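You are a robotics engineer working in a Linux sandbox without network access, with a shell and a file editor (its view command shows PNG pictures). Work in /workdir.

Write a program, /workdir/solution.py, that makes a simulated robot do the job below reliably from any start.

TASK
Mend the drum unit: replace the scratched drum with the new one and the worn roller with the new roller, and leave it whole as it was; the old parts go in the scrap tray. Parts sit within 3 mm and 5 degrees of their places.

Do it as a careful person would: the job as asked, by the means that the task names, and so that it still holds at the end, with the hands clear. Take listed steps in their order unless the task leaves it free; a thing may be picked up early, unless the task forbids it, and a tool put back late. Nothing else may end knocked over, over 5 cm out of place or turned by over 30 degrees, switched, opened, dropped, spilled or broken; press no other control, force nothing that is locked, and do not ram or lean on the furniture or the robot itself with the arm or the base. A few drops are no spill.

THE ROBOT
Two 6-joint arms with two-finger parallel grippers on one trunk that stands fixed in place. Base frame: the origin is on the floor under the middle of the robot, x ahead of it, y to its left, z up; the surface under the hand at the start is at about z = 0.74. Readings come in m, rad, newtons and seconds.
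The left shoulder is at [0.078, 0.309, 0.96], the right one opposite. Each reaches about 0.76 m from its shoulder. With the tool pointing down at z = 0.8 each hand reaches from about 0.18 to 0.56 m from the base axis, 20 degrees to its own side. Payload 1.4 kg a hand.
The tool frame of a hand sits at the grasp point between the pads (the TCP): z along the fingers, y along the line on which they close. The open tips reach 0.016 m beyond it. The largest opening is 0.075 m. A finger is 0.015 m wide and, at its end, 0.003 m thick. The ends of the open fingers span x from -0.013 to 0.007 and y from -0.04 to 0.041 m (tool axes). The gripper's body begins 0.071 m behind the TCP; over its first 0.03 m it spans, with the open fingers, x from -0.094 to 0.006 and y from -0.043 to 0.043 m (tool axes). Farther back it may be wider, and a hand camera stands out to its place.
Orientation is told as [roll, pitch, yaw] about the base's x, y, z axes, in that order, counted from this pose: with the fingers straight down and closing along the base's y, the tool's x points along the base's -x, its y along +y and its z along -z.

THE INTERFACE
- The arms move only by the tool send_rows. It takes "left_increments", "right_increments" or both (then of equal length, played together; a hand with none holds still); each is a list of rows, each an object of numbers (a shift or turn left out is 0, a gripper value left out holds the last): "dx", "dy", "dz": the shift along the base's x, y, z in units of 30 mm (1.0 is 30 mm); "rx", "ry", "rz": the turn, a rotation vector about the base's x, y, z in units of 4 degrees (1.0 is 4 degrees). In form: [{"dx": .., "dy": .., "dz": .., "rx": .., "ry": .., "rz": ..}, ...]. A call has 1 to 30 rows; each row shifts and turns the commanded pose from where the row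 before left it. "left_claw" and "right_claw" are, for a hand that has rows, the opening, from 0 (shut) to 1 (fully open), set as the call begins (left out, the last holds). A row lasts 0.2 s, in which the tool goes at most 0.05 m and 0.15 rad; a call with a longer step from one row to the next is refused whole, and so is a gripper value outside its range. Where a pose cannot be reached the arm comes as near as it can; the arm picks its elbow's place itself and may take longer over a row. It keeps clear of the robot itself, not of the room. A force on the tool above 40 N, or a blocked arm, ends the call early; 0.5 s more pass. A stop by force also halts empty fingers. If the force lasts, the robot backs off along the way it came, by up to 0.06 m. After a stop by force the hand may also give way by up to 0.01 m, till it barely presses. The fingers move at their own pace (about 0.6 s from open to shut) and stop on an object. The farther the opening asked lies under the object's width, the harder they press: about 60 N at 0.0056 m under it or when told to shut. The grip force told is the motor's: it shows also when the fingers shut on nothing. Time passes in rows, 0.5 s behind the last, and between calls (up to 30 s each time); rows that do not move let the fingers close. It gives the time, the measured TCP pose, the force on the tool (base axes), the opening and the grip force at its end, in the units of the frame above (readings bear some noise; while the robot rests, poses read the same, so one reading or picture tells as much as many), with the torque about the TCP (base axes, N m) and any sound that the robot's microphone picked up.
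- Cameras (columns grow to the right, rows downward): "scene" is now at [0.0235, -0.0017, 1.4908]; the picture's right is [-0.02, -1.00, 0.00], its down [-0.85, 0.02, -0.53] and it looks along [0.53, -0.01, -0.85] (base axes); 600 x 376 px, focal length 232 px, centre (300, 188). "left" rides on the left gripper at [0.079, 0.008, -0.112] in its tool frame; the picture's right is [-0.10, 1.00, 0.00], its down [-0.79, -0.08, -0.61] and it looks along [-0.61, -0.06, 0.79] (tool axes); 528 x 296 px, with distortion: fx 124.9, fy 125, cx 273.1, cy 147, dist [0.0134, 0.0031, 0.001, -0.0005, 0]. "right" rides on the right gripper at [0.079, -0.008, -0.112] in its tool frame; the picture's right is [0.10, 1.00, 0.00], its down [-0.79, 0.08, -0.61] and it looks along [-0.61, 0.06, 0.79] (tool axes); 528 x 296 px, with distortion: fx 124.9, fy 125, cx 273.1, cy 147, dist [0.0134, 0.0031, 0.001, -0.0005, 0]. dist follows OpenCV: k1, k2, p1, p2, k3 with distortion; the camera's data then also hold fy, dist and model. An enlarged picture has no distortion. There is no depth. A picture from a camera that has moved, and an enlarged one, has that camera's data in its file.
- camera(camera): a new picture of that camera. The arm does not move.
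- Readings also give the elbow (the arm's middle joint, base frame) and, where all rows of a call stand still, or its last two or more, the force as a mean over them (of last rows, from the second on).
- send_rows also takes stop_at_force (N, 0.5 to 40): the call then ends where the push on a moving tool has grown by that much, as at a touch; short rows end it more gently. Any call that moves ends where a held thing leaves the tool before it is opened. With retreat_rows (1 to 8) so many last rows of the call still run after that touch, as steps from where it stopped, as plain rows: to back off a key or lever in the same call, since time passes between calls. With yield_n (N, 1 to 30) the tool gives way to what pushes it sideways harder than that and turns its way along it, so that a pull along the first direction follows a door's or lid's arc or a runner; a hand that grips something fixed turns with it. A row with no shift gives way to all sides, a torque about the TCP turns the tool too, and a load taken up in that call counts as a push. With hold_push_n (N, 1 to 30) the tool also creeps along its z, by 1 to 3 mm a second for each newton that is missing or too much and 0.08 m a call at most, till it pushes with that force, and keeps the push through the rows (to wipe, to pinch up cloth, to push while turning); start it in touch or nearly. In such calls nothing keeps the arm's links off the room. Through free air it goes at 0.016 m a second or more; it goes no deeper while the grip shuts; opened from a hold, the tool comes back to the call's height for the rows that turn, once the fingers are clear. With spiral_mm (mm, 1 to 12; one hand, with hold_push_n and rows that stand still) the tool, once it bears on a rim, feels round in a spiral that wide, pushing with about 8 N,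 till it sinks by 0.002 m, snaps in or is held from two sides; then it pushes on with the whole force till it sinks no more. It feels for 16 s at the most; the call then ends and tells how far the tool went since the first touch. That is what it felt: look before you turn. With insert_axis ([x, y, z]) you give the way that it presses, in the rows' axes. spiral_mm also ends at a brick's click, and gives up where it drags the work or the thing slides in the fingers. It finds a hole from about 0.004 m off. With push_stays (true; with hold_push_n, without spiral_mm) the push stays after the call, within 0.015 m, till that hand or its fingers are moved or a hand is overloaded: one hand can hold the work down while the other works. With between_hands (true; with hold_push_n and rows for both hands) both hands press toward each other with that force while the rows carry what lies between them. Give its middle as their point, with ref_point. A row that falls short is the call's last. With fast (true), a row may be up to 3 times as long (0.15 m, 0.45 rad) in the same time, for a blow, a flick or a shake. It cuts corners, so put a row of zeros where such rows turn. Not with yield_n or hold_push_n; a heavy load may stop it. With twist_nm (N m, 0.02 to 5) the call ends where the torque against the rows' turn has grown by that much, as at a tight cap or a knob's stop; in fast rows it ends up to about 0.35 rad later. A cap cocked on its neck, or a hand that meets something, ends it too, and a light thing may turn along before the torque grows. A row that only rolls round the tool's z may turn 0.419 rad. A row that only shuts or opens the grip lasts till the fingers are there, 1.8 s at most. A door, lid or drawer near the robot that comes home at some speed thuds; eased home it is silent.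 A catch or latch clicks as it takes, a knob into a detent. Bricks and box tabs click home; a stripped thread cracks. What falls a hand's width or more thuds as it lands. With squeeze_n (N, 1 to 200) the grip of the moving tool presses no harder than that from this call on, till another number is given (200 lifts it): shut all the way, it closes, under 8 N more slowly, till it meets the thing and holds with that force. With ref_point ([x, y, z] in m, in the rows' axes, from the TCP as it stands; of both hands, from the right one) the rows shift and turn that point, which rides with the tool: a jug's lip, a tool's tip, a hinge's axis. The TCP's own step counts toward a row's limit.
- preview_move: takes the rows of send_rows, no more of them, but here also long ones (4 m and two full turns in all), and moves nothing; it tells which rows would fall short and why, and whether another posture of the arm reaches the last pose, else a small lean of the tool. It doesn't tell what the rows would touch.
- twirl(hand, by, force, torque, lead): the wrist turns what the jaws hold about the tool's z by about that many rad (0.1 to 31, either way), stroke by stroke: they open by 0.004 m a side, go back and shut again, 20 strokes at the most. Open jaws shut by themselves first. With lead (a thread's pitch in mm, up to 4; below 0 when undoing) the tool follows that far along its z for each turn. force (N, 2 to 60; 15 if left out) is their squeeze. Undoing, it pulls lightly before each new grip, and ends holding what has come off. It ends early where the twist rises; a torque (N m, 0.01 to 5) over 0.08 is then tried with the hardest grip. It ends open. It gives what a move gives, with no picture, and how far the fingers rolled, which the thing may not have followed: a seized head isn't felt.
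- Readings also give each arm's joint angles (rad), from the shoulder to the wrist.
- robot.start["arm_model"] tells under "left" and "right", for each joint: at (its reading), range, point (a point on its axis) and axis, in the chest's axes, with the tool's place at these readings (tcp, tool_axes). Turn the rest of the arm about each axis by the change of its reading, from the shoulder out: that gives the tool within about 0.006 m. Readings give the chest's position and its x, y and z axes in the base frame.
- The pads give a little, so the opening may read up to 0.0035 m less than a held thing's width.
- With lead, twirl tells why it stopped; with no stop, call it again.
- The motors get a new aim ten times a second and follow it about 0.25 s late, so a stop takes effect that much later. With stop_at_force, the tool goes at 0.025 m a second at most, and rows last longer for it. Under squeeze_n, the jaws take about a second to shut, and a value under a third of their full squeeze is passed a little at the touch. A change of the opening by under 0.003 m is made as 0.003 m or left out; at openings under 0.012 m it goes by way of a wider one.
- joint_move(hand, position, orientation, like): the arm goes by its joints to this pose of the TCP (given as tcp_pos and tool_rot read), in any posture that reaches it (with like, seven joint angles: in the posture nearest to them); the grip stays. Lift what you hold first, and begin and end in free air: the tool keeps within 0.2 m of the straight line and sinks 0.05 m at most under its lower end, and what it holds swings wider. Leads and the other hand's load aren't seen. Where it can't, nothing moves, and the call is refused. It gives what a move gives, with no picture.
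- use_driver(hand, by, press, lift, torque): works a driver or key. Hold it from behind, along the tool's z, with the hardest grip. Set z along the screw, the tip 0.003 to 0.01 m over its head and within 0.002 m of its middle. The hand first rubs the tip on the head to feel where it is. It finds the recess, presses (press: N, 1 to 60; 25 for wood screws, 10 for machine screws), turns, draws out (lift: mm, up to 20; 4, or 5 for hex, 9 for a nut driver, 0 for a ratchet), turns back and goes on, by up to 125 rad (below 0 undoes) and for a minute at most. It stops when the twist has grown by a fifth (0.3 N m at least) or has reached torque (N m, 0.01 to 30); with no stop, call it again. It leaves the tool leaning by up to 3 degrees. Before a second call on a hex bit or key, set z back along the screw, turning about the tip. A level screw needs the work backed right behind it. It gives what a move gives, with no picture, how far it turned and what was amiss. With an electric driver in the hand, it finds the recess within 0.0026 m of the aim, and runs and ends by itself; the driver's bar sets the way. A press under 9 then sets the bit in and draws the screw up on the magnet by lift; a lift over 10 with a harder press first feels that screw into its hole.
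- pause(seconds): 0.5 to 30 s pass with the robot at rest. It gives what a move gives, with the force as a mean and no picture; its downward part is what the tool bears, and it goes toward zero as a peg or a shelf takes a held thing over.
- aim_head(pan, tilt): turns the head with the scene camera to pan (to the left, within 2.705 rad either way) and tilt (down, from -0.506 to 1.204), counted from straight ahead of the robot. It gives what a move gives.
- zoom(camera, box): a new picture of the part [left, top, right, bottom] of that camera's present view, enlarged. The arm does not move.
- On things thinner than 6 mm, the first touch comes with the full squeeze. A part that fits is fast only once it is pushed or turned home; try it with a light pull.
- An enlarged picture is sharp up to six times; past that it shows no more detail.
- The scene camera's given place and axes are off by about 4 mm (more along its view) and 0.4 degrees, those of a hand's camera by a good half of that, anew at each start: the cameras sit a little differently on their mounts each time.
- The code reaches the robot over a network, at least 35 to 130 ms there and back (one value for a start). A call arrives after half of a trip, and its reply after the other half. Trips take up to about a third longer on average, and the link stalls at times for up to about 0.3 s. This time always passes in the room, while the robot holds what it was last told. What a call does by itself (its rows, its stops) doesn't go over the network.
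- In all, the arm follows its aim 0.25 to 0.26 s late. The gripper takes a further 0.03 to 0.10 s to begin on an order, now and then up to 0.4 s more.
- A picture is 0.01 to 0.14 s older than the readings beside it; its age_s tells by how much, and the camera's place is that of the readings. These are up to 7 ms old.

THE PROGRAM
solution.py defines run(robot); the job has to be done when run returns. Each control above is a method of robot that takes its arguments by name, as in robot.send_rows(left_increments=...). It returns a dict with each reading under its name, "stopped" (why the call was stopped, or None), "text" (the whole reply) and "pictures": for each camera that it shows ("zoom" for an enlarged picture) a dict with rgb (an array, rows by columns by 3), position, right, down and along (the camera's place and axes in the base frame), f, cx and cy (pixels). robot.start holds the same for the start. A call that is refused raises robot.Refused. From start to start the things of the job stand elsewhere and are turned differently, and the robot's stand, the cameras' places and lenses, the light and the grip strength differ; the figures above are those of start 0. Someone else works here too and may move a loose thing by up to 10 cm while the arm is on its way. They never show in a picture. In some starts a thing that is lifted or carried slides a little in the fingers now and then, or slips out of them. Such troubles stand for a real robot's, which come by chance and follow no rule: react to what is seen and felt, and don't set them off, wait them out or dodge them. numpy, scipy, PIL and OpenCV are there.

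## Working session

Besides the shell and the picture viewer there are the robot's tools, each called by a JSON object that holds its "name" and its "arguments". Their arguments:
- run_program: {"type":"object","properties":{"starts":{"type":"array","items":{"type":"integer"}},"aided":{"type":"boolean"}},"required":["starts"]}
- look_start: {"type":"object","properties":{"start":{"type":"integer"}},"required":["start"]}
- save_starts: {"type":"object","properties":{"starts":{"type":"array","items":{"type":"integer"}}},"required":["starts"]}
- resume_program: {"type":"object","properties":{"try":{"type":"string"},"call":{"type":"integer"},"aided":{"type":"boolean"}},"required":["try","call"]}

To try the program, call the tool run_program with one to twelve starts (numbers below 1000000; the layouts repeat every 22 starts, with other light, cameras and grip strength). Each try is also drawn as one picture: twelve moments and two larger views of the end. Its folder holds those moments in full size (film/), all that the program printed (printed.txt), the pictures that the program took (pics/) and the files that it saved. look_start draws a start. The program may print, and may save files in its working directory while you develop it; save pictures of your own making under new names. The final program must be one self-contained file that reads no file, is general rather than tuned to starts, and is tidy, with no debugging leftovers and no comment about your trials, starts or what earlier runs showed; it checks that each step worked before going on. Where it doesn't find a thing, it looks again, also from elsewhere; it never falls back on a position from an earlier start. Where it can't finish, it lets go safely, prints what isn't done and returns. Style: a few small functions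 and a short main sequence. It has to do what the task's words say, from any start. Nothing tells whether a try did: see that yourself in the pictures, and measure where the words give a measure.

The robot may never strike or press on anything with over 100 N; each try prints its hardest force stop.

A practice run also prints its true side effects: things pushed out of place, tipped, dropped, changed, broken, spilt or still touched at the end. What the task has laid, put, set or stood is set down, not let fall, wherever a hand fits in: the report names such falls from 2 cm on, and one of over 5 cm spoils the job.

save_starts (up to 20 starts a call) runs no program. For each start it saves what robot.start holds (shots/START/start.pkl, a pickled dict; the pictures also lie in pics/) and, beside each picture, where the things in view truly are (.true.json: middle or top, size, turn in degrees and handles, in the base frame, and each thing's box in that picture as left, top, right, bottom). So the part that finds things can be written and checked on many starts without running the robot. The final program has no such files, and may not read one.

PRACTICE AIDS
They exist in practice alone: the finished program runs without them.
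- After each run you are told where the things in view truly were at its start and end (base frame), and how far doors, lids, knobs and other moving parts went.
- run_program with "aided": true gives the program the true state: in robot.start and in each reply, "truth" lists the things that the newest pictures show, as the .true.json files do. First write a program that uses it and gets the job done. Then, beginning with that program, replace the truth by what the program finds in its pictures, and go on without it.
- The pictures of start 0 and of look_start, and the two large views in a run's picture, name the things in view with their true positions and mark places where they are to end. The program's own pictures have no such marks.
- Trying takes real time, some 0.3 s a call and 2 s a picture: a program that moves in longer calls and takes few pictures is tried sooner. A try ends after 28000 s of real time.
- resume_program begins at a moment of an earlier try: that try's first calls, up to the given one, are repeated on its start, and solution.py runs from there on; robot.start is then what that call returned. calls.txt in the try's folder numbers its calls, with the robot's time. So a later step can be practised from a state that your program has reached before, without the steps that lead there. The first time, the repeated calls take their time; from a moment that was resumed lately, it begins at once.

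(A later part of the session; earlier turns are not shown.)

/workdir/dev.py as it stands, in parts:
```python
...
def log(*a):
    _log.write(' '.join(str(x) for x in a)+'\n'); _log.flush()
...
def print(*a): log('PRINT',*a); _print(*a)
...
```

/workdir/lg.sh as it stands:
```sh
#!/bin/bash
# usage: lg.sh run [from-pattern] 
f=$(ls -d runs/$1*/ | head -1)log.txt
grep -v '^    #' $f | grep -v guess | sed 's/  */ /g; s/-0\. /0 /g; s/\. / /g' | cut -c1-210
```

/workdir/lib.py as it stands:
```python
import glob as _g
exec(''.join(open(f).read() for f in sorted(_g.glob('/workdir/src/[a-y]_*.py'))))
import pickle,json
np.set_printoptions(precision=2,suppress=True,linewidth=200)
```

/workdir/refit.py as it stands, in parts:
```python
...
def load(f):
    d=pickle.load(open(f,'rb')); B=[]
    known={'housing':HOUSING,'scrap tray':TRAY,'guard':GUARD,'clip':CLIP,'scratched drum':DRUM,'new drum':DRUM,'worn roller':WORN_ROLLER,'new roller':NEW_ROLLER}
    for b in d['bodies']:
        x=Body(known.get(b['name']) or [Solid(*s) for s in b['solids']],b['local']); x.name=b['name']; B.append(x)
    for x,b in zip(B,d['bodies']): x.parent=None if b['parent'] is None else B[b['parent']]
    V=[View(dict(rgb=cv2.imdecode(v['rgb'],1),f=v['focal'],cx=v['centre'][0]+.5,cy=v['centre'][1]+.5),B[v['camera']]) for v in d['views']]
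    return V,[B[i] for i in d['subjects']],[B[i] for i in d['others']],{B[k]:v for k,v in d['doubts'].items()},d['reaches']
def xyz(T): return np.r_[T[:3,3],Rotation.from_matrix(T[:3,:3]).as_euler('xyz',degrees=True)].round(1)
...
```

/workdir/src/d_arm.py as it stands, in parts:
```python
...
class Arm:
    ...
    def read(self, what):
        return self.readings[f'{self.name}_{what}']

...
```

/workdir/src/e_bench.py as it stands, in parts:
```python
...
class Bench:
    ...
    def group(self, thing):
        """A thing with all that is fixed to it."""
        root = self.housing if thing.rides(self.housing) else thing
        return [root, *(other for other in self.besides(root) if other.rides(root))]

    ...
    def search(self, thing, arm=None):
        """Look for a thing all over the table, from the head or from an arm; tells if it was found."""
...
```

```bash
cd /workdir && ./lg.sh 036_start18 | grep -B14 -A42 'PRINT guard' | cut -c1-200
```

```text
release right #645
 f672 #651 v1 H77 c85 c73 nd91 nr1 | H[0.1 -1.4 0 0 0 -0.6] | at [414.1 -5.8 740 -57.3] H-true[3.3 9.3 0 0.7]
 f673 #652 v1 H78 c85 c70 nd91 nr20 | H[0 0 0 0 0 0] | at [414.1 -5.8 740 -57.3] H-true[3.3 9.3 0 0.7]
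 f674 #653 v1 c90 | c[0.2 -0.1 0.1 -0.1 -0.1 0.4] | at [467.2 -124 807.2 -57] c-true[4.2 9 0.1 -1]
 misfit [0.3 0.1 0.1] [ 0.2 -0.1 0.1 -0.1 -0.1 0.4]
bring guard #653
 f675 #654 v1 H78 c85 c85 nd91 nr20 | H[0 0 0 0 0 0] | at [414.1 -5.8 740 -57.4] H-true[3.3 9.4 0 0.6]
 f676 #655 v1 H78 c85 c85 nd91 nr20 | H[0 0 0 0 0 0] | at [414.1 -5.8 740 -57.4] H-true[3.3 9.3 0 0.6]
 f677 #656 v1 G97 | G[0 0 0 0 0 0] | at [328.3 -113 773.7 -84.8] G-true[3.4 9.5 -0.7 0.2]
 s011 guard [ 324 -113 -85.] ev 240 m 0.97 [ 329.1 -113.3 773.7 0 0 -84.8] h 0 err [ 4.2 9.2 -0.6 0.2] 3s
take right guard #658
 f686 #661 v1 G2 | G[0.2 0.9 0 -0.4 0.1 -0.5] hand[0.1 0 0.4 0 -0.1 0] | at [329.3 -113.1 773.7 -85.3] G-true[50.3 35.6 -0.5 -0.3]
 f687 #661 v1 G21 | G[2.5 1.1 -0.4 -0.2 0.1 -2.3] hand[-0.5 0.1 -3.3 0.1 0 0] | at [314.7 -136.4 773.3 -85.1] G-true[35.8 12.3 -1 -0.1]
 f688 #661 v1 G22 | G[2.5 1.1 -0.4 -0.2 0.1 -2.3] hand[-0.5 0.1 -3.3 0.1 0 0] | at [314.7 -136.4 773.3 -85.1] G-true[35.8 12.3 -1 -0.1]
PRINT guard: the guard is not where it was
 f689 #664 v1 H77 c85 c85 nd91 nr20 | H[0 0 0 0 0 0] | at [414.1 -5.8 740 -57.4] H-true[3.3 9.3 0 0.6]
 f690 #665 v1 H78 c85 c85 nd91 nr20 | H[0 0 0 0 0 0] | at [414.1 -5.8 740 -57.3] H-true[3.3 9.4 0 0.7]
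 f691 #666 v1 G0 | G[0 2.1 0 0 0 -2.3] | at [330.4 -112.9 773.7 -87.1] G-true[51.5 36.3 -0.7 -2.1]
 f692 #666 v1 G5 | G[-0.2 -0.9 0 0 0 -1.4] | at [309.9 -137 773.7 -84.2] G-true[31 11.4 -0.7 0.8]
 f693 #666 v1 G5 | G[-0.5 -0.6 0 0 0 -0.8] | at [310.2 -136.7 773.7 -83.6] G-true[31.3 11.5 -0.7 1.4]
 f694 #667 v1 G1 | G[-0.4 0 -0.2 0.2 0.2 0.4] | at [423.6 0.8 808.8 -57] G-true[147.2 142.1 34.4 28]
 search guard None #668 [[324, -113, -85], [263, -139, 93], [599, -177, 177], [252, -70, 123], [523, -177, 9]]
 truth [('drum guard', [0.263, -0.15, 0.761], -85.0, 0)]
 s012 guard [ 324 -113 -85.] ev 26 m 0.45 askew [ 304.8 -139 772.5 -65.3 -3.7 -86.3] h 0 err [23 10.4 20.3 -1.3] 193s
 s013 guard [ 263 -139 93.] ev 211 m 0.97 [ 283 -140.3 773.7 0 0 -85 ] h 0 err [ 4.1 8.3 -0.6 0 ] 212s
 f2151 #671 v1 G93 | G[-0.5 -0.8 0 0 0 0] | at [282.2 -139.8 773.7 -84.9] G-true[3.3 8.8 -0.6 0.1]
look_round guard #671
 f2152 #675 v1 H79 c85 c0 nd83 nr4 | H[0 0 0 0 0 0] | at [414.1 -5.8 740 -57.3] H-true[3.3 9.4 0 0.7]
 f2153 #675 v2 H83 c86 c74 nd95 nr70 | hand[0.8 -0.6 1 0.4 -0.8 -0.2] H[0 0 0 0 0 0] | at [414.1 -5.8 740 -57.3] H-true[3.3 9.4 0 0.7]
 search guard right #676 [[278, -140, -85], [266, -139, 96], [497, -175, 0], [253, -72, 123], [269, -216, 69]]
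 truth [('drum guard', [0.263, -0.15, 0.761], -85.0, 0)]
 s014 guard [ 278 -140 -85.] ev 106 m 0.65 askew [ 281.5 -140 776.5 3.5 0 -84.9] h 0 err [3.4 8.6 1.2 0.1] 183s
 s015 guard [ 266 -139 96.] ev 92 m 0.72 askew [ 281.8 -140.4 777.4 2.2 1 -84.6] h 0 err [3.4 8.4 2.5 0.4] 165s
 s016 guard [ 497 -175 0.] ev 50 m 0.84 askew [ 462.9 -159.2 777 179.2 -13 -179.8] h 19 err [202.9 -25.4 28.8 -4.8] 128s
 s017 guard [253 -72 123.] ev -28 m 0.14 askew [240.5 -70.3 803.1 119.6 14.2 -66.8] h 0 err [-5.3 89 35 18.2] 182s
 s018 guard [ 269 -216 69.] ev -25 m 0.06 askew [ 293.6 -192.8 755.4 -167.4 -9.9 81 ] h 0 err [ 17.7 -43.6 10.6 -14 ] 163s
 f5794 #682 v1 G70 | G[-1.1 -0.3 -4.8 0 0 0.1] | at [281.4 -138.9 771.7 -84.7] G-true[3.3 9.7 -3.6 0.3]
 f5795 #682 v1 G70 | G[1.7 -0.3 -4.9 0 0 0.1] | at [281.4 -139 771.6 -84.7] G-true[3.3 9.6 -3.6 0.3]
 f5796 #682 v1 G70 | G[1.7 -0.3 -4.8 0 0 0.1] | at [281.4 -138.9 771.7 -84.7] G-true[3.3 9.7 -3.6 0.3]
 f5797 #685 v1 G70 | G[1.6 0.4 0 0 0 -0.2] | at [281.9 -140.5 771.7 -84.9] G-true[3.9 8.1 -3.6 0.1]
 f5798 #685 v1 G70 | G[-1.1 0.4 0 0 0 -0.2] | at [281.9 -140.5 771.7 -84.9] G-true[3.9 8.1 -3.6 0.1]
 f5799 #685 v1 G70 | G[-1.2 0.4 0 0 0 -0.2] | at [281.9 -140.5 771.7 -84.9] G-true[3.9 8.1 -3.6 0.1]
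take left guard #686
 f5800 #689 v1 G94 | G[-0.1 1.9 8.4 -3.3 -1 0] hand[-0.2 0 2.1 0 0 0] | at [283.3 -140.3 780.2 -85] G-true[4.4 8.1 5.8 0]
 f5801 #691 v1 G93 | G[1.4 -0.5 -0.5 -0.7 0.4 -0.3] hand[0 -0.1 -0.1 0 0 0] | at [282.9 -141.7 779.7 -85.3] G-true[3.9 6.9 5.5 -0.3]
 grip [ 0 -1.5 11.5 0 0 -90 ] 60
 f5802 #703 v1 H82 c83 c76 nd76 nr5 | H[0.1 -0.2 0 0 0 0] | at [414 -6 740 -57.4] H-true[3.2 9.2 0 0.6]
 f5803 #703 v2 H89 c86 c78 nd85 nr5 G89 | hand[-3.2 -0.1 1.4 0 1.1 -0.4] H[0 0 0 0 0 0] G[0.8 0.1 0.3 -0.1 0 0] | at [414 -5.9 740 -57.4] H-true[3.2 9.2 0 0.6] G-true[2.5 8.7 -0.4 0.2]
line_up left guard #703
 f5804 #712 v1 H81 c83 c85 nd85 nr1 | H[0 0 0 0 0 0] | at [414 -5.9 740 -57.4] H-true[3.2 9.2 0 0.6]
 f5805 #712 v2 H87 c78 c91 nd81 nr1 G95 | hand[0.3 0.3 0.9 0.1 0.4 0] H[0 0 0 0 0 0] G[-0.3 0.1 0.3 0.3 -0.2 0.1] | at [414.1 -6 740 -57.4] H-true[3.3 9.2 0 0.6] G-true[3.7 8.8 0.4 0]
 misfit [0.2 0.9 0.9] [-0.1 0.2 -0.1 0.7 -0.2 0.3]
 f5806 #715 v1 H80 c85 c85 nd81 nr20 | H[0 0 0 0 0 0] | at [414 -5.9 740 -57.4] H-true[3.2 9.2 0 0.6]
 f5807 #715 v2 H86 c73 c90 nd82 nr20 G96 | hand[-1.1 0.3 -0.4 0 0.1 0.1] H[0 0 0 0 0 0] G[0.2 0.1 0 -0.2 0.1 0] | at [414 -5.9 740 -57.4] H-true[3.2 9.2 0 0.6] G-true[3.3 9.4 -0.2 0.5]
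 misfit [0.6 1.8 0.3] [ 0.5 -1.5 0.1 -0.2 -0.1 -0.2]
 f5808 #718 v1 H78 c85 c80 nd77 nr0 | H[0 0 0 0 0 0] | at [414 -5.9 740 -57.4] H-true[3.2 9.2 0 0.6]
 f5809 #718 v2 H85 c92 c90 nd74 nr4 G95 | hand[-0.6 0.3 -0.5 -0.1 -0.2 0.1] H[0 0 0 0 0 0] G[-0.1 0.1 0.1 0 0 0] | at [414.1 -5.9 740 -57.4] H-true[3.3 9.2 0 0.6] G-true[3.2 9.1 0.4 0.5]
```

```bash
cd /workdir && awk '/#52[0-9] /{p=1} p' runs/036_start13/log.txt | sed -n '1,200p' | grep -vE ' v1 H' | cut -c1-215 | sed 's/  */ /g' | awk '/#63[0-9] /{exit} {print}' | head -120
```

```text
 f1067 #522 v3 H78 c86 nd64 nr1 c86 | hand[0.5 0 0.2 -0.1 -0.2 -0.1] H[0 0 0 0 0 0] c[-0.1 -0.1 -0.1 0.4 -0.3 -0.4] | at [422.7 22 740 -116.8] H-true[5.9 -2.1 0 0.2] c-true[6 0.9 -1.6 -1.3]
 misfit [0.5 0.2 0.2] [ 0.3 0.1 -0.1 0.3 -0.1 -0.5]
sink right clip #522
 #523 r t 805.7 p [347.4 -86.7 819.5] [ 0.8 -9.7 65.9] F [ 0.4 -0.1 1.6] g 23.0 49 
 f1069 #525 v2 H88 c87 nd63 nr1 c66 | hand[-0.6 -0.2 -0.8 0.2 0.5 0.2] H[0 0 0 0 0 0] c[0.1 0 0 0.1 0 0] | at [422.9 21.7 740 -116.6] H-true[6.1 -2.4 0 0.4] c-true[6.1 0.4 -1.7 -1.1]
 misfit [1.8 0.4 2.4] [-1.7 -0.3 2.3 0.4 -0.3 -0.5]
 #526 r t 808.4 p [347.5 -86.7 817.6] [ 0.7 -9.8 65.9] F [0.4 0.5 0. ] g 23.0 49 
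 #527 r t 809.5 p [347.2 -86.1 816.8] [ 0.7 -9.8 66. ] F [0.4 0.5 3. ] g 23.0 49 
 #528 r t 810.7 p [346.9 -86. 816.3] [ 0.7 -9.7 66. ] F [0.6 0.5 8.1] g 23.0 49 
 #529 r t 812.2 p [346.3 -86.5 815.1] [ 0.9 -9.5 66.1] F [-0.5 1.3 19. ] g 23.0 49 
 #530 r t 813.6 p [344.6 -88.3 813.1] [ 1. -9.1 66.1] F [-1.8 0.4 25.7] g 23.0 49 
 #531 r t 815.0 p [342.8 -89.3 809.9] [ 1.1 -8.8 66.1] F [ 0.8 1.7 27.9] g 23.0 49 
 #532 r t 816.1 p [346.3 -86.3 815.4] [ 0.5 -9.6 66.2] F [ 0.3 1.8 16.2] g 23.0 49 
release right #532
 #533 r t 817.2 p [344.6 -86.4 815.7] [ 1.3 -9.5 66. ] F [-3.2 -0.8 15.4] g 33.8 0 
 #534 r t 818.8 p [341.3 -89.2 842.6] [ 1.8 -8.5 66.1] F [ 1.3 0.7 -3.1] g 34.1 0 
 #535 r t 819.6 p [341.8 -89. 845.6] [ 1.8 -8.6 66.1] F [-4.1 -1.6 -0.4] g 34.1 0 
 #536 r t 820.6 p [346. -88.6 883. ] [ 0.9 -9.8 66.2] F [-0.1 0.3 -1.6] g 0.0 40 
 #537 r t 821.4 p [347.7 -89.5 884. ] [ 1.1 -10.1 66.5] F [-4.5 -1.8 -0.7] g 0.0 39 
 f1071 #539 v2 H84 c88 c93 nd39 nr1 | hand[1.5 0.7 0.4 0 -0.8 -0.4] H[0 0 0 0 0 0] | at [423.8 20.7 740 -116.1] H-true[6.1 -2.4 0 -0.1]
 #540 r t 823.8 p [349.4 -88.5 845.6] [ 1.3 -9.5 66.3] F [0.1 0.8 2. ] g 0.0 39 
 #541 r t 824.8 p [349.9 -89.3 843.3] [ 1.2 -9.1 66.3] F [-0.2 0.2 1.4] g 0.0 39 
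 f1073 #544 v3 H87 c86 c96 nd43 nr7 | hand[-0.3 -0.7 0.9 0 -0.2 0] H[0 0 0 0 0 0] | at [423.9 20.7 740 -116.1] H-true[6.2 -2.4 0 -0.1]
 #545 r t 827.5 p [350.5 -89.7 833.9] [ 1.2 -9.1 66.7] F [0.8 0.2 1.9] g 0.0 39 
 #546 r t 828.5 p [349.3 -89.6 833.4] [ 1.3 -8.9 66.5] F [-3.7 -3.2 0.5] g 0.0 39 
 #547 r t 829.5 p [349.4 -90. 831.4] [ 1.3 -8.8 66.2] F [1.9 1.4 6.2] g 0.0 39 
 #548 r t 831.0 p [347.8 -91.9 829.5] [ 1.5 -8. 66.1] F [ 1.6 1.2 15.9] g 0.0 39 
 #549 r t 832.4 p [346. -93.4 827.6] [ 1.7 -7.7 66. ] F [-0.2 -0.5 24.3] g 0.0 39 
 #550 r t 833.7 p [344.2 -94. 823.8] [ 1.9 -7.3 65.9] F [ 1.9 0.6 28.2] g 0.0 39 
 #551 r t 835.1 p [349.1 -90.4 831.6] [ 1. -8.4 66.3] F [ 0. -1.4 3.7] g 0.0 39 
 #552 r t 835.9 p [350.5 -89.4 845.6] [ 0.9 -8.5 66.4] F [ 1.5 1.9 -2.2] g 0.0 40 
 #553 r t 837.0 p [349.4 -89.1 884.8] [ 1.4 -9.2 66.4] F [ 2.6 1.2 -1.7] g 0.0 39 
 #554 r t 837.8 p [349.6 -89.3 884.8] [ 1.4 -9.1 66.4] F [-0.6 -0.5 -0.8] g 0.0 39 
 f1075 #556 v2 H85 c88 c93 nd63 nr6 | hand[1.2 0 -0.2 -0.2 -0.2 0.2] H[0 0 0 0 0 0] | at [423.9 20.9 740 -116.2] H-true[6.1 -2.2 0 -0.2]
 #557 r t 840.1 p [348.3 -87.4 845.6] [ 1.2 -8.9 66.5] F [0.5 0.3 1.6] g 0.0 39 
 #558 r t 841.1 p [349.6 -88.8 843.9] [ 1.2 -8.7 66.4] F [-1.4 0.2 1.6] g 0.0 39 
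 f1077 #561 v3 H86 c88 c96 nd63 nr7 | hand[-1.1 -0.1 0.2 -0.1 -0.1 -0.1] H[0 0 0 0 0 0] | at [424 20.9 740 -116.1] H-true[6.2 -2.2 0 -0.1]
 #562 r t 843.5 p [349.6 -89.1 833.5] [ 0.7 -8.6 66.6] F [ 3.5 1.9 -0.3] g 0.0 39 
 #563 r t 844.5 p [349.6 -90.6 831.9] [ 0.8 -8.5 66.5] F [3.5 2.4 5. ] g 0.0 39 
 #564 r t 845.8 p [347.9 -92.9 829.5] [ 0.9 -7.7 66.5] F [ 0.8 1.6 15.7] g 0.0 39 
 #565 r t 847.2 p [345.9 -93.2 828. ] [ 1. -7.5 66.7] F [ 0. -0.4 24.5] g 0.0 39 
 #566 r t 848.5 p [343.3 -94.5 823.3] [ 1.1 -7.2 66.7] F [ 0.4 -0.2 29.1] g 0.0 39 
 #567 r t 849.7 p [344.2 -97.5 828.3] [ 0.1 -6.9 66.7] F [-1.4 -2.2 13.8] g 1.0 5 ['stops so far: 1, the hardest at 45 N', 'stopped in row 3 (right hand): the force on the tool passed its limit at 45 N (the readi
 #568 r t 850.6 p [344.9 -95.7 829.3] [ 0.9 -6.5 66.4] F [-1.6 -4.1 8.2] g 0.7 4 ['stops so far: 1, the hardest at 45 N']
 #569 r t 851.8 p [348.1 -86.7 857. ] [ 1.6 -9.1 66.5] F [ 1. 0.9 -1.8] g 0.0 0 ['stops so far: 1, the hardest at 45 N']
 #570 r t 856.1 p [ 244.5 -411.1 981.8] [0.6 2.2 2.4] F [-1.5 1.4 -1.2] g 0.0 0 ['stops so far: 1, the hardest at 45 N']
 f1080 #573 v1 c84 | c[0 0.4 0.2 0 0 0.1] | at [350.7 -85.6 807.3 -116.1] c-true[5.7 -2.6 -0.8 -0.1]
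 misfit [0.1 0.4 0.2] [-0. 0.4 0.2 -0. 0. 0.1]
hold_down left #574
 #575 l t 864.0 p [449.6 41.1 844.7] [ -1.8 -8.1 -24. ] F [-6.8 5. -0.8] g 0.0 40 ['stops so far: 1, the hardest at 45 N']
 #576 l t 864.7 p [452.2 41.6 843.8] [ -1.3 -8.3 -24.1] F [-2.7 1.1 1.2] g 0.0 39 ['stops so far: 1, the hardest at 45 N']
 f1082 #578 v2 H84 c86 c56 nd66 nr0 | hand[0.4 -1.6 0.2 -0.2 0.2 -0.1] H[0 0 0 0 0 0] | at [423.8 21 740 -116.2] H-true[6 -2.1 0 -0.2]
 #579 l t 867.1 p [452.3 43. 825.9] [ -1.8 -8.5 -23.9] F [-5. 2.7 0.8] g 0.0 39 ['stops so far: 1, the hardest at 45 N']
 f1084 #582 v3 H87 c78 c67 nd55 nr0 | hand[-0.1 0.5 -0.2 0 -0.2 0.1] H[0 0 0 0 0 0] | at [423.8 21 740 -116.2] H-true[6 -2.1 0 -0.2]
 #583 l t 870.9 p [451.4 42.7 790.5] [ -1.7 -8.2 -23.9] F [-2. 1.5 -0.1] g 0.0 39 ['stops so far: 1, the hardest at 45 N']
 #584 l t 871.9 p [451. 43.2 791.3] [ -1.7 -8.2 -23.9] F [ 1.3 0.1 -1.6] g 0.0 39 ['stops so far: 1, the hardest at 45 N']
 #585 l t 872.8 p [452.6 42. 793.5] [ -1.7 -8.3 -23.9] F [-0.8 1.1 0. ] g 0.0 40 ['stops so far: 1, the hardest at 45 N']
 #586 l t 873.8 p [452.6 42. 793.6] [ -1.7 -8.3 -23.9] F [-1.6 0.4 -0.2] g 0.0 39 ['stops so far: 1, the hardest at 45 N']
 #587 l t 874.8 p [452.3 42.2 792.8] [ -1.6 -7.8 -23.9] F [ 6.3 -5. -1.6] g 0.0 39 ['stops so far: 1, the hardest at 45 N']
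 #588 l t 875.8 p [451.3 43.5 791.9] [ -1.7 -8. -23.8] F [ 2.7 -2.2 -0.7] g 0.0 39 ['stops so far: 1, the hardest at 45 N']
 #589 l t 876.7 p [451.3 41.8 793.8] [ -1.7 -8.2 -24. ] F [-0.8 0.3 -1.8] g 0.0 39 ['stops so far: 1, the hardest at 45 N']
 #590 l t 877.7 p [452.2 42.3 793.8] [ -1.7 -8.3 -23.9] F [-1.5 0.8 0. ] g 0.0 40 ['stops so far: 1, the hardest at 45 N']
 #591 l t 878.6 p [451.2 42.6 789.9] [ -1.7 -8.2 -23.9] F [ 2.8 -1.1 2. ] g 0.0 39 ['stops so far: 1, the hardest at 45 N']
 #592 l t 879.8 p [451.2 42.8 789.6] [ -1.7 -8.2 -23.9] F [ 4.9 -3.3 5.1] g 0.0 40 ['stops so far: 1, the hardest at 45 N']
 #593 l t 881.3 p [450.5 43.8 787.9] [ -1.6 -8.2 -23.9] F [ 1.8 -1.2 15.3] g 0.0 39 ['stops so far: 1, the hardest at 45 N']
 #594 l t 882.9 p [450.1 44.7 786.4] [ -1.5 -8. -24. ] F [-0.9 -0.1 24. ] g 0.0 40 ['stops so far: 1, the hardest at 45 N']
 #595 l t 884.2 p [448.5 46. 784.4] [ -1.5 -8.1 -24. ] F [ 0.3 -0.9 27.8] g 0.0 39 ['stops so far: 1, the hardest at 45 N']
take right clip #595
 #596 r t 890.0 p [343.3 -87.1 876.7] [ -2.9 -8.8 -23.5] F [3.5 1.3 0.2] g 25.9 0 ['stops so far: 1, the hardest at 45 N']
 #597 r t 890.8 p [346. -87.5 875.2] [ -3. -9.4 -23.5] F [ 3.5 3.1 -0.2] g 25.9 0 ['stops so far: 1, the hardest at 45 N']
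 f1086 #599 v2 H82 c74 c84 nd74 nr4 | hand[1.4 -0.3 -0.3 0.7 -0.5 0.2] H[0 0 0 0 0 0] | at [424.2 21 740 -116.2] H-true[6.4 -2.1 0 -0.2]
 #600 r t 893.1 p [347.3 -88.8 833.9] [ -2.3 -9.2 -23.8] F [0.7 0.9 2.1] g 25.9 0 ['stops so far: 1, the hardest at 45 N']
 f1088 #603 v3 H86 c0 c86 nd80 nr67 | hand[-1.5 0.1 0 -0.2 0 -0.3] H[0 0 0 0 0 0] | at [424.2 20.9 740 -116.1] H-true[6.4 -2.2 0 -0.1]
 #604 r t 896.0 p [346.1 -87.1 824.5] [ -2.3 -8.6 -23.3] F [-2.9 -2.9 1.4] g 25.9 0 ['stops so far: 1, the hardest at 45 N']
 #605 r t 896.9 p [346.3 -86.2 820.6] [ -2.3 -8.7 -23.6] F [0.2 0.7 0.8] g 25.9 0 ['stops so far: 1, the hardest at 45 N']
 #606 r t 898.3 p [346.7 -86.4 820.6] [ -2.2 -8.7 -23.6] F [ 0.9 -0.1 1.8] g 13.4 20 ['stops so far: 1, the hardest at 45 N']
 #607 r t 901.0 p [346.3 -86.6 842.5] [ -2.3 -8.6 -23.7] F [-0.3 -0.3 -1.3] g 13.4 22 ['stops so far: 1, the hardest at 45 N']
 #608 r t 901.8 p [346.3 -85.7 843.1] [ -2.3 -8.7 -23.6] F [-1.3 -1.4 -0.5] g 13.2 51 ['stops so far: 1, the hardest at 45 N']
 grip [ -0. -0.9 13.5 0. -10. 90. ] 14.2
 #609 l t 903.3 p [451.5 42.4 790.1] [ -1.7 -8.1 -24.1] F [-1.9 1.9 1.2] g 0.0 39 ['stops so far: 1, the hardest at 45 N']
 #610 l t 905.1 p [451.4 42.3 856.4] [ -1.7 -8.2 -24.1] F [ 7. -4.7 -0.9] g 0.0 40 ['stops so far: 1, the hardest at 45 N']
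 #611 l t 909.2 p [252.7 414.3 980.1] [-2.9 2.5 2.2] F [2. 1.5 1.1] g 0.0 40 ['stops so far: 1, the hardest at 45 N']
 #612 r t 910.0 p [346.5 -85.9 863.1] [ -2.4 -8.6 -23.6] F [-0.6 0.1 -2.4] g 13.0 50 ['stops so far: 1, the hardest at 45 N']
 #613 r t 910.8 p [346.2 -86. 863.2] [ -2.2 -8.9 -23.5] F [ 0.1 -1.1 0.6] g 13.0 51 ['stops so far: 1, the hardest at 45 N']
 #614 r t 911.5 p [346.4 -86.6 857. ] [ -2.3 -8.8 -24. ] F [-2.6 -1.3 0.6] g 13.0 50 ['stops so far: 1, the hardest at 45 N']
 f1090 #616 v2 H82 c88 nd73 nr36 c82 | hand[0 -0.5 -0.4 0 0.2 0.1] H[0 0 0 0 0 0] c[-1.1 -0.4 -0.4 0 0 0.1] | at [424.1 21 740 -116.2] H-true[6.4 -2.1 0 -0.2] c-true[5.2 -2.1 -0.7 0.4]
line_up right clip #616
 #617 r t 913.7 p [346.5 -86.4 836.5] [ -2.2 -8.9 -23.5] F [ 0.1 -0.2 2. ] g 13.0 51 ['stops so far: 1, the hardest at 45 N']
 f1092 #620 v3 H79 c83 nd81 nr50 c88 | hand[-0.9 0.1 0.6 0 -0.1 0.1] H[0 0 0 0 0 0] c[0 -0.3 0.5 0.2 -0.4 0] | at [424.1 20.9 740 -116.2] H-true[6.3 -2.2 0 -0.2] c-true[6 -2.1 -1.1 -0.2]
 misfit [0.7 0.6 0.5] [-0.7 0.6 0.4 0.2 -0.4 0. ]
sink right clip #620
 #621 r t 917.4 p [345.8 -87.2 820.5] [ -1.9 -8.8 -23.7] F [0.1 1.1 2.9] g 13.0 51 ['stops so far: 1, the hardest at 45 N']
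 f1094 #623 v2 H86 c83 nd54 nr55 c77 | hand[0.4 0.3 -0.4 0.1 -0.2 -0.2] H[0 0 0 0 0 0] c[-0.1 0.1 -0.1 0 -0.1 0.1] | at [424 20.9 740 -116.2] H-true[6.2 -2.2 0 -0.2] c-true[6.2 -2.4 -0.9 -0.1]
 misfit [0.1 0.1 0.2] [-0.1 0. 0.1 0.3 -0.2 0.2]
 #624 r t 920.1 p [345.9 -87.4 820.1] [ -1.9 -8.7 -23.7] F [-0.6 0.6 5.9] g 13.0 51 ['stops so far: 1, the hardest at 45 N']
 #625 r t 921.7 p [345.4 -88.3 818.5] [ -1.6 -8.7 -23.8] F [ 0.5 0.7 19. ] g 13.0 51 ['stops so far: 1, the hardest at 45 N']
 #626 r t 923.0 p [344.1 -90.1 816. ] [ -1.5 -8.7 -23.8] F [-1. 0.1 24.2] g 13.0 50 ['heard: snap', 'stops so far: 1, the hardest at 45 N']
 #627 r t 924.0 p [345.2 -87.4 818.4] [ -1.3 -8.8 -23.6] F [-2.8 -1.2 8.5] g 13.0 51 ['stops so far: 1, the hardest at 45 N']
release right #627
 #628 r t 925.0 p [343.7 -89.6 815.9] [ -1.7 -8.5 -23.5] F [-1. 0. 2.3] g 24.0 0 ['stops so far: 1, the hardest at 45 N']
 #629 r t 926.5 p [343. -90. 848.7] [ -2.1 -8.3 -23.4] F [-2.7 -1.6 -1.5] g 24.0 0 ['stops so far: 1, the hardest at 45 N']
```

```bash
cd /workdir && cat > snapstat.py <<'E'
import glob,re,sys
for f in sorted(glob.glob('runs/0[2-9]*/log.txt')):
    L=open(f).read().split('\n'); i=0
    while i<len(L):
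        m=re.match(r'sink (\w+) (clip|guard)',L[i])
        if m:
            j=i+1; mis=None; F=[]; snap=None; rel=False; F2=[]; snap2=None
            while j<len(L) and not re.match(r'(bring|take|hold_down|line_up|sink)',L[j]):
                if 'misfit' in L[j] and mis is None: mis=re.findall(r'-?\d+\.\d*',L[j].split('] [')[-1])
                if L[j].startswith('release'): rel=True
                k=re.search(r' F \[(.*?)\]',L[j])
                if k:
                    z=float(k.group(1).split()[-1]); (F2 if rel else F).append(z)
                    if 'snap' in L[j]:
                        if rel: snap2=z
                        else: snap=z
                j+=1
            if mis: print(f[5:16],m.group(2),' '.join(f'{float(x):5.1f}' for x in mis),'maxF %.0f'%max(F or [0]),'snap' if snap else 'NOSNAP', '' if snap else f'repush {max(F2 or [0])} {snap2}')
        i+=1
E
python3 snapstat.py | sort -k2,2 -k3,3n | awk '{print}' | cut -c1-100
```

```text
029_start12 clip  -2.4  -0.2   2.1   0.1  -1.6   0.0 maxF 22 snap 
029_start8/ clip  -2.3   0.1   1.7   0.1  -0.0   0.1 maxF 22 snap 
036_start10 clip  -1.7  -0.3   1.3   0.2  -2.0  -0.2 maxF 21 snap 
036_start13 clip  -1.7  -0.3   2.3   0.4  -0.3  -0.5 maxF 28 NOSNAP repush 29.1 None
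026_start7/ clip  -1.6   0.1   1.0  -0.1  -1.3  -0.1 maxF 22 snap 
021_start1/ clip  -1.5  -0.2   1.0  -0.1  -1.2   0.2 maxF 26 snap 
034_start9/ clip  -1.3  -0.6   0.8   0.0   0.6  -0.0 maxF 23 snap 
021_start2/ clip  -1.2   0.0   0.9   0.6  -1.2   0.1 maxF 28 NOSNAP repush 6.9 -2.3
036_start11 clip  -1.2   0.3   2.4  -0.5  -0.7   0.1 maxF 26 snap 
036_start11 clip  -1.1   0.5  -0.6  -0.1   0.2  -0.1 maxF 21 snap 
029_start8/ clip  -0.9   0.0   0.0  -0.1  -1.5  -0.1 maxF 25 snap 
036_start13 clip  -0.9  -0.3   0.9   0.0  -1.1  -0.2 maxF 21 snap 
036_start20 clip  -0.9   0.2   1.7   0.4   0.3   0.2 maxF 23 snap 
036_start19 clip  -0.8  -0.2   2.0   0.0  -0.1  -0.4 maxF 28 snap 
036_start18 clip  -0.6   0.4   5.6  -1.0  -0.7  -0.3 maxF 36 NOSNAP repush 38.2 None
036_start20 clip  -0.6  -0.4   1.4  -0.1   0.7  -0.3 maxF 23 snap 
026_start2/ clip  -0.4   0.8   8.3   0.3  -0.0   0.0 maxF 18 NOSNAP repush 0 None
026_start2/ clip  -0.4   1.0   9.2   0.4  -0.0  -0.2 maxF 18 NOSNAP repush 0 None
026_start2/ clip  -0.3   0.1   8.8   0.7   0.2   0.1 maxF 22 NOSNAP repush 0 None
026_start6/ clip  -0.3  -0.6  -0.7   0.2   1.9  -0.1 maxF 28 NOSNAP repush 12.2 12.2
036_start18 clip  -0.3  -0.4   2.3   0.4  -0.2   0.1 maxF 21 snap 
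021_start4/ clip  -0.2   0.9   0.6   0.3  -1.2   0.1 maxF 27 NOSNAP repush 37.3 None
036_start19 clip  -0.2   0.2   0.4   0.2  -0.9  -0.2 maxF 23 snap 
029_start11 clip  -0.1   0.5   1.5  -0.1  -0.5   0.1 maxF 23 snap 
035_start16 clip  -0.1  -0.5  -0.3   0.2  -1.7  -0.3 maxF 23 snap 
036_start13 clip  -0.1   0.0   0.1   0.3  -0.2   0.2 maxF 24 snap 
026_start2/ clip  -0.0  -0.5   8.2   0.2   0.1  -0.1 maxF 20 NOSNAP repush 0 None
036_start17 clip  -0.0   0.4   4.0   0.1   0.3   0.1 maxF 22 snap 
021_start4/ clip   0.1   1.3   0.2   0.4  -0.8  -0.2 maxF 24 snap 
026_start2/ clip   0.1  -0.6   7.9   0.3   0.1  -0.1 maxF 18 NOSNAP repush 0 None
026_start5/ clip   0.1  -0.3   3.6   0.4  -0.9  -0.4 maxF 20 snap 
029_start12 clip   0.1  -0.1   4.8   0.4  -0.0   0.1 maxF 19 snap 
026_start2/ clip   0.2  -0.3   9.5   0.3   0.3  -0.1 maxF 21 NOSNAP repush 0 None
026_start3/ clip   0.2  -0.4   1.1   0.5  -0.4   0.5 maxF 20 snap 
026_start7/ clip   0.2  -0.2   2.3   0.7   1.1  -0.3 maxF 22 snap 
036_start10 clip   0.2   0.6   0.2  -0.0   0.3   0.3 maxF 24 snap 
021_start2/ clip   0.3  -0.3  -0.1   0.1   1.0   0.3 maxF 21 snap 
036_start20 clip   0.3  -0.6  -1.0   0.4  -0.9  -0.0 maxF 25 snap 
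021_start4/ clip   0.4  -0.5   2.1  -0.1  -0.4   0.3 maxF 28 NOSNAP repush 38.7 None
026_start5/ clip   0.4   0.2   3.0  -0.2   1.2   0.4 maxF 24 snap 
021_start4/ clip   0.5   0.3   0.9  -0.2  -0.0  -0.1 maxF 21 snap 
026_start2/ clip   0.5  -0.0   9.9   0.3   0.1  -0.2 maxF 24 NOSNAP repush 0 None
026_start2/ clip   0.6   1.1   7.8   0.4  -0.5   0.0 maxF 17 NOSNAP repush 0 None
026_start3/ clip   0.6  -0.7   0.6   0.2   0.8   0.1 maxF 23 snap 
029_start8/ clip   0.7  -0.5   1.4  -0.0   0.7   0.2 maxF 28 NOSNAP repush 35.1 None
036_start18 clip   0.7   0.1   2.3   0.1  -0.7  -0.3 maxF 21 snap 
029_start11 clip   0.9  -0.0   4.5  -0.1  -0.1   0.3 maxF 21 snap 
035_start16 clip   0.9   0.3   2.9  -0.0   0.2  -0.0 maxF 24 snap 
034_start9/ clip   1.0  -0.3   2.2   0.4   0.1   0.4 maxF 24 snap 
036_start17 clip   1.2   0.1   1.0   0.0   1.5  -0.2 maxF 19 snap 
021_start1/ clip   1.3  -0.6   0.9  -0.0  -0.4  -0.2 maxF 17 snap 
026_start6/ clip   2.2  -0.2   1.9   0.1   0.6   0.1 maxF 22 snap 
035_start16 guard  -0.5   0.3   1.1  -0.1  -0.1   0.0 maxF 22 snap 
026_start3/ guard  -0.4   0.1   2.4   0.2  -0.1  -0.2 maxF 12 snap 
029_start11 guard  -0.4   0.1   1.5   0.0  -0.1   0.1 maxF 20 snap 
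036_start13 guard  -0.4   0.4   2.7  -0.3   0.0  -0.1 maxF 19 snap 
036_start19 guard  -0.4   0.1   1.5  -0.2  -0.1  -0.0 maxF 26 snap 
036_start11 guard  -0.3   0.3   1.1  -0.3   0.1  -0.1 maxF 15 snap 
021_start2/ guard   0.0   0.0   2.6  -0.0   0.1   0.1 maxF 25 snap 
026_start5/ guard   0.0   0.1   3.2   0.2   0.2  -0.0 maxF 20 snap 
036_start17 guard  -0.0  -0.0   4.5   0.1   0.4  -0.0 maxF 22 snap 
036_start18 guard  -0.0   0.4   2.6  -0.0   0.3  -0.1 maxF 22 snap 
029_start12 guard   0.1   0.3   2.1   0.1  -0.0   0.1 maxF 25 snap 
036_start20 guard   0.1  -0.2   1.9   0.2  -0.1  -0.0 maxF 20 snap 
026_start6/ guard   0.2   0.5   0.9  -0.2  -0.1  -0.0 maxF 22 snap 
036_start10 guard   0.2  -0.3   2.2   0.2   0.5   0.1 maxF 24 snap 
021_start1/ guard   0.4   0.7   1.0  -0.1  -0.1  -0.1 maxF 22 snap 
026_start7/ guard   0.4   0.1   2.8  -0.0  -0.0  -0.1 maxF 20 snap 
029_start8/ guard   0.4   0.0   1.8  -0.2   0.2   0.2 maxF 22 snap 
034_start9/ guard   0.4  -0.1   3.3   0.1   0.0  -0.0 maxF 13 snap 
021_start4/ guard   0.8   1.0   0.2   0.1   0.2  -0.0 maxF 12 snap 
```

```bash
cd /workdir && cat > snap2.py <<'E'
from refit import *
import glob,re
for f in sorted(glob.glob('runs/03[4-9]*/log.txt')):
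    L=open(f).read().split('\n')
    for i,l in enumerate(L):
        if re.match(r'sink (\w+) clip',l):
            k=next(re.match(r'  (f\d+) #\d+ v2',x) for x in L[i:] if re.match(r'  (f\d+) #\d+ v2',x)).group(1)
            V,S,O,D,R=load(f[:-7]+k+'.pkl'); j=next(j for j in range(i,len(L)) if L[j].startswith('release'))
            print(f[5:16],k,xyz(inv(S[0].pose)@S[-1].pose),any('snap' in x for x in L[i:j]))
E
python3 snap2.py
```

```text
034_start9/ f434 [-127.2  -19.7   68.8    0.1   -0.6    0.1] True
034_start9/ f547 [126.4 -19.3  67.3  -0.1   0.1  -0.1] True
035_start16 f415 [-126.9  -20.    66.6   -0.3   -0.6   -0.1] True
035_start16 f519 [129.  -18.2  69.2  -0.2  -0.1  -0.1] True
036_start10 f494 [-128.3  -19.6   68.5   -0.    -0.4   -0.2] True
036_start10 f600 [128.2 -18.4  68.2   0.1   0.1  -0.1] True
036_start11 f445 [-128.5  -18.8   66.2    0.     0.     0.1] True
036_start11 f559 [128.5 -19.4  68.8  -0.   -0.3  -0.1] True
036_start13 f963 [-128.   -19.5   67.9   -0.1   -0.3   -0. ] True
036_start13 f1069 [126.6 -19.5  68.5   0.2   0.2  -0.2] False
036_start13 f1094 [128.3 -19.   67.    0.1  -0.   -0.2] True
036_start17 f450 [-128.9  -18.9   69.9    0.1    0.1    0.2] True
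036_start17 f554 [128.4 -19.1  68.3  -0.1   0.2  -0.2] True
036_start18 f494 [-128.   -19.4   68.4    0.3    0.2    0.1] True
036_start18 f634 [128.9 -20.   70.8  -0.2  -0.4  -0.3] False
036_start18 f671 [129.9 -19.   68.2  -0.1  -0.3  -0.3] True
036_start19 f585 [-128.6  -19.    67.7   -0.    -0.1   -0.1] True
036_start19 f693 [127.6 -18.8  68.7  -0.1  -0.1  -0.1] True
036_start20 f596 [-127.1  -19.6   66.2   -0.    -0.1   -0.2] True
036_start20 f704 [127.1 -19.2  68.3  -0.2   0.2  -0.2] True
036_start20 f729 [126.1 -18.9  68.3   0.3   0.2   0.3] True
```

```bash
cd /workdir && f(){ awk -v a="$2" '$0 ~ a {p=1} p' runs/$1/log.txt | grep -vE ' v1 H' | sed 's/  */ /g' | cut -c1-190 | head -$3; }; f 036_start18 'f634 ' 34; echo; f 036_start20 'f704 ' 30
```

```text
 f634 #494 v2 H67 c85 nd76 nr4 c69 | hand[-0.1 1.4 -2.4 0.4 -0.4 -0.5] H[0 0 0 0 0 0] c[-0.3 -0.1 0 -0.2 0.1 -0.1] | at [413 -4.8 740 -56.4] H-true[3.2 9.3 0 0.6] c-true[4.9 7.7 0.6 2.3]
 f635 #494 v2 H67 c85 nd77 nr4 c69 | hand[-0.1 1.4 -2.4 0.4 -0.4 -0.4] H[0 0 0 0 0 0] c[-0.3 -0.1 0 -0.1 0.1 -0.1] | at [413 -4.8 740 -56.4] H-true[3.2 9.3 0 0.6] c-true[4.9 7.7 0.6 2.3]
 f636 #494 v2 H67 c85 nd76 nr4 c69 | hand[-0.1 1.4 -2.4 0.4 -0.4 -0.5] H[0 0 0 0 0 0] c[-0.3 -0.1 0 -0.2 0.1 -0.1] | at [413 -4.8 740 -56.4] H-true[3.2 9.3 0 0.6] c-true[4.9 7.7 0.6 2.3]
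 misfit [0.7 0.4 5.8] [-0.6 0.4 5.6 -1. -0.7 -0.3]
 #495 l t 678.5 p [ 454.9 -131.6 836.4] [ -5.3 -43.4 -54.1] F [-2.8 2.5 2.8] g 22.8 50 
 #496 l t 679.7 p [ 455.7 -131.9 835.8] [ -5.3 -43.5 -54. ] F [-4.9 3. 3.7] g 22.8 50 
 #497 l t 680.8 p [ 456. -132.4 835.1] [ -5.3 -43.7 -54. ] F [-0.2 -0.3 5.3] g 22.8 50 
 #498 l t 684.2 p [ 453.8 -130. 829.3] [ -6.1 -43.2 -53.3] F [ 2.4 -3.7 10. ] g 22.8 50 
 #499 l t 687.0 p [ 451.1 -128. 823.2] [ -6.5 -42.5 -52.8] F [-1.1 0.5 19.2] g 22.8 50 
 #500 l t 689.5 p [ 448.4 -126. 815.3] [ -6.3 -42.3 -53.1] F [-0.4 0. 25.2] g 22.8 50 
 #501 l t 691.5 p [ 447.2 -125.6 812.2] [ -5.9 -42.7 -53.6] F [-2.8 2.5 36. ] g 22.8 50 
 #502 l t 695.0 p [ 453.5 -129.6 829.2] [ -5.7 -43.7 -53.6] F [ 2. -2.9 10. ] g 22.8 50 
release left #502
 #503 l t 696.0 p [ 432.9 -106.5 804.1] [ -6.5 -35.3 -52.8] F [-2.8 2.6 -0.4] g 33.8 0 
 #504 l t 697.5 p [ 432.7 -104.6 834.6] [ -6.4 -35. -52.9] F [ 5.1 -4.2 -1.2] g 33.8 0 
 #505 l t 698.3 p [ 433.3 -103.6 853.5] [ -6.4 -34.8 -52.8] F [-2.9 2. -1.8] g 33.8 0 
 #506 l t 699.2 p [ 456.1 -132.4 899.3] [ -3.7 -42.5 -54.7] F [-5.5 6.1 -0.8] g 0.0 40 
 #507 l t 700.1 p [ 453.2 -131.8 895.8] [ -4.3 -42.2 -54.7] F [-4.3 4.3 -1.5] g 0.0 40 
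 f638 #509 v2 H79 c85 c36 nd75 nr4 | hand[-0.3 -0.2 1.3 -0.3 0.3 0.1] H[0 0 0 0 0 0] | at [414.8 -4.4 740 -56.9] H-true[4 9.7 0 0.1]
 #510 l t 702.0 p [ 454.5 -131.9 861.3] [ -4. -42.9 -55. ] F [-4.6 4.3 0.9] g 0.0 40 
 #511 l t 703.0 p [ 453.2 -132.1 856.9] [ -4.4 -43.1 -55. ] F [ 2.5 -2.4 -0.2] g 0.0 40 
 #512 l t 703.9 p [ 453.7 -132.2 858.9] [ -4.9 -43. -54.9] F [-2.7 2.3 0.7] g 0.0 40 
 f640 #515 v3 H80 c85 c65 nd75 nr1 | hand[0.3 -1.7 1.9 -0.7 0.5 0.4] H[0 0 0 0 0 0] | at [414.8 -4.3 740 -56.9] H-true[4 9.8 0 0.1]
 #516 l t 705.9 p [ 456.2 -129.7 859. ] [ -4.9 -43. -54.9] F [ 0.8 -2. 0.8] g 0.0 40 
 f642 #519 v3 H78 c85 c63 nd66 nr4 | hand[-0.4 -0.5 2.1 -0.2 0.6 0.3] H[0 0 0 0 0 0] | at [414.8 -4.4 740 -56.9] H-true[4 9.8 0 0.1]
 #520 l t 708.0 p [ 454.2 -126. 847.9] [ -6.5 -43.8 -54.1] F [ 2.2 -4.1 -0.7] g 0.0 41 
 #521 l t 709.0 p [ 455. -126.9 850.5] [ -6.5 -44. -54.1] F [-0.6 -0.2 -1.7] g 0.0 40 
 #522 l t 710.0 p [ 455.4 -128.2 853.6] [ -6.2 -43.8 -53.9] F [ 1.1 -0.6 0.9] g 0.0 40 
 #523 l t 710.9 p [ 455. -127. 851.3] [ -6.2 -43.7 -53.8] F [ 1.3 -0.7 0. ] g 0.0 40 
 #524 l t 711.9 p [ 455.2 -128.6 847. ] [ -6.2 -43.7 -53.9] F [-0.4 0.8 0.8] g 0.0 40 
 #525 l t 713.0 p [ 455.1 -128.2 845.2] [ -6.2 -43.8 -53.9] F [0. 0.4 0.9] g 0.0 40 
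 #526 l t 714.2 p [ 456.5 -128.1 844.2] [ -5.6 -44.3 -54.6] F [ 0.3 -0.1 1.1] g 0.0 40 
 #527 l t 715.3 p [ 457. -128.5 843.8] [ -5.6 -44.3 -54.6] F [-3.1 2.9 2.9] g 0.0 40 
 #528 l t 716.5 p [ 456.6 -129.2 843.4] [ -5.6 -44.3 -54.6] F [-1.4 1.9 4.2] g 0.0 40 

 f704 #553 v2 H83 c84 nd85 nr38 c62 | hand[0.2 0.1 -0.2 0 -0.4 0] H[0 0 0 0 0 0] c[0.1 0 0 0.1 0 -0.1] | at [463.8 72.7 740 -80.9] H-true[5 2.8 0 0.1] c-true[5.8 3.9 -2.6 -0.2]
 misfit [0.7 0.4 1.5] [-0.6 -0.4 1.4 -0.1 0.7 -0.3]
 #554 r t 734.1 p [459.2 -49.6 822.4] [ -1. -10.8 99.9] F [-3.2 -1.8 0.6] g 22.9 54 
 #555 r t 735.3 p [459. -49.3 821.9] [ -1.1 -10.8 100. ] F [2.9 2.1 4.6] g 22.9 55 
 #556 r t 737.1 p [457.4 -48.7 819.5] [ -0.7 -10.8 100.1] F [ 2.1 1.7 15.1] g 22.9 54 
 #557 r t 738.7 p [456.1 -48.5 817.2] [ -0.5 -10.7 100. ] F [-2.3 0.5 22.9] g 22.9 54 ['heard: snap']
 #558 r t 740.1 p [458.3 -49.1 821.4] [ -1. -10.7 99.8] F [4.1 2. 8. ] g 22.9 54 ['heard: pop']
release right #558
 #559 r t 741.5 p [457.8 -48.8 821.5] [ -1.1 -10.6 99.8] F [1.9 1.5 0.6] g 33.9 0 
 #560 r t 743.1 p [453.1 -52. 849.8] [ 0.2 -10.1 99.9] F [-0.6 1. -0.5] g 33.9 0 
 #561 r t 744.3 p [459.2 -50. 888. ] [ -0.9 -10.4 100.1] F [-3.8 -1.9 -1.8] g 0.0 44 
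 #562 r t 745.1 p [460. -49.9 890.6] [ -1.5 -9.9 100.2] F [5.4 2.6 0. ] g 0.0 43 
 f706 #564 v2 H83 c84 c90 nd89 nr44 | hand[1.7 -0.6 0.2 0 0.2 0.1] H[0 0 0 0 0 0] | at [463.7 72.4 740 -80.9] H-true[4.9 2.5 0 0.1]
 #565 r t 747.4 p [461.4 -49.2 849.9] [ -1.6 -10.4 100.1] F [3.3 2.3 1.5] g 0.0 43 
 #566 r t 748.4 p [459.6 -50. 848.5] [ -1.2 -10.3 100.5] F [ 1.2 -0.1 0.7] g 0.0 43 
 f708 #569 v3 H85 c84 c97 nd90 nr44 | hand[-1.1 0.5 0.5 0.1 0 -0.1] H[0 0 0 0 0 0] | at [463.7 72.5 740 -80.9] H-true[4.9 2.5 0 0.1]
 #570 r t 751.0 p [457.7 -50.2 839.3] [ -1.1 -10.2 100.5] F [1. 1.1 1.2] g 0.0 43 
 #571 r t 752.0 p [459.6 -49.4 840.1] [ -1.3 -10.3 100.1] F [3. 2.3 0.7] g 0.0 43 
 #572 r t 753.0 p [458.5 -50.8 838.2] [ -1.1 -10.2 100. ] F [-1.1 -1. -1.1] g 0.0 43 
 #573 r t 754.0 p [458.9 -50.6 838.3] [ -1.1 -10.5 100.5] F [-2.6 -1.1 -2.9] g 0.0 43 
 #574 r t 755.0 p [460.3 -50.2 839.8] [ -1.3 -10.5 100.5] F [-5. -3.7 -0.8] g 0.0 43 
 #575 r t 756.0 p [459.6 -49.6 840.1] [ -1.3 -10.3 100.2] F [-1.2 -0.2 0.6] g 0.0 43 
 #576 r t 757.0 p [458.2 -49.8 837.7] [ -1.1 -10.2 100.1] F [1.9 1.1 0.3] g 0.0 43 
 #577 r t 758.0 p [460.3 -49.6 839.3] [ -1.3 -10.3 100.1] F [-3.8 -2.3 -0.2] g 0.0 43 
 #578 r t 759.0 p [459.1 -50.8 836.7] [ -1.3 -10.2 100.4] F [3.8 2.8 2.9] g 0.0 43 
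 #579 r t 760.2 p [459.1 -51.3 836. ] [ -1.3 -10.1 100.4] F [1.2 0.9 4.8] g 0.0 43 
 #580 r t 762.0 p [458.3 -53.4 832.9] [ -0.8 -9.8 100.5] F [ 0.8 0.2 13. ] g 0.0 43 
 #581 r t 763.6 p [456.9 -54.4 829.9] [ -0.5 -9.8 100.4] F [-0.9 -1.3 22. ] g 0.0 43 
 #582 r t 765.2 p [455.8 -55.9 826.4] [ -0.1 -9.8 100.4] F [ 0.7 1.8 27.4] g 0.0 43 
 #583 r t 766.6 p [454.4 -57.1 822.9] [ 0.2 -9.8 100.4] F [ 1.8 2.8 33.1] g 0.0 43 
```

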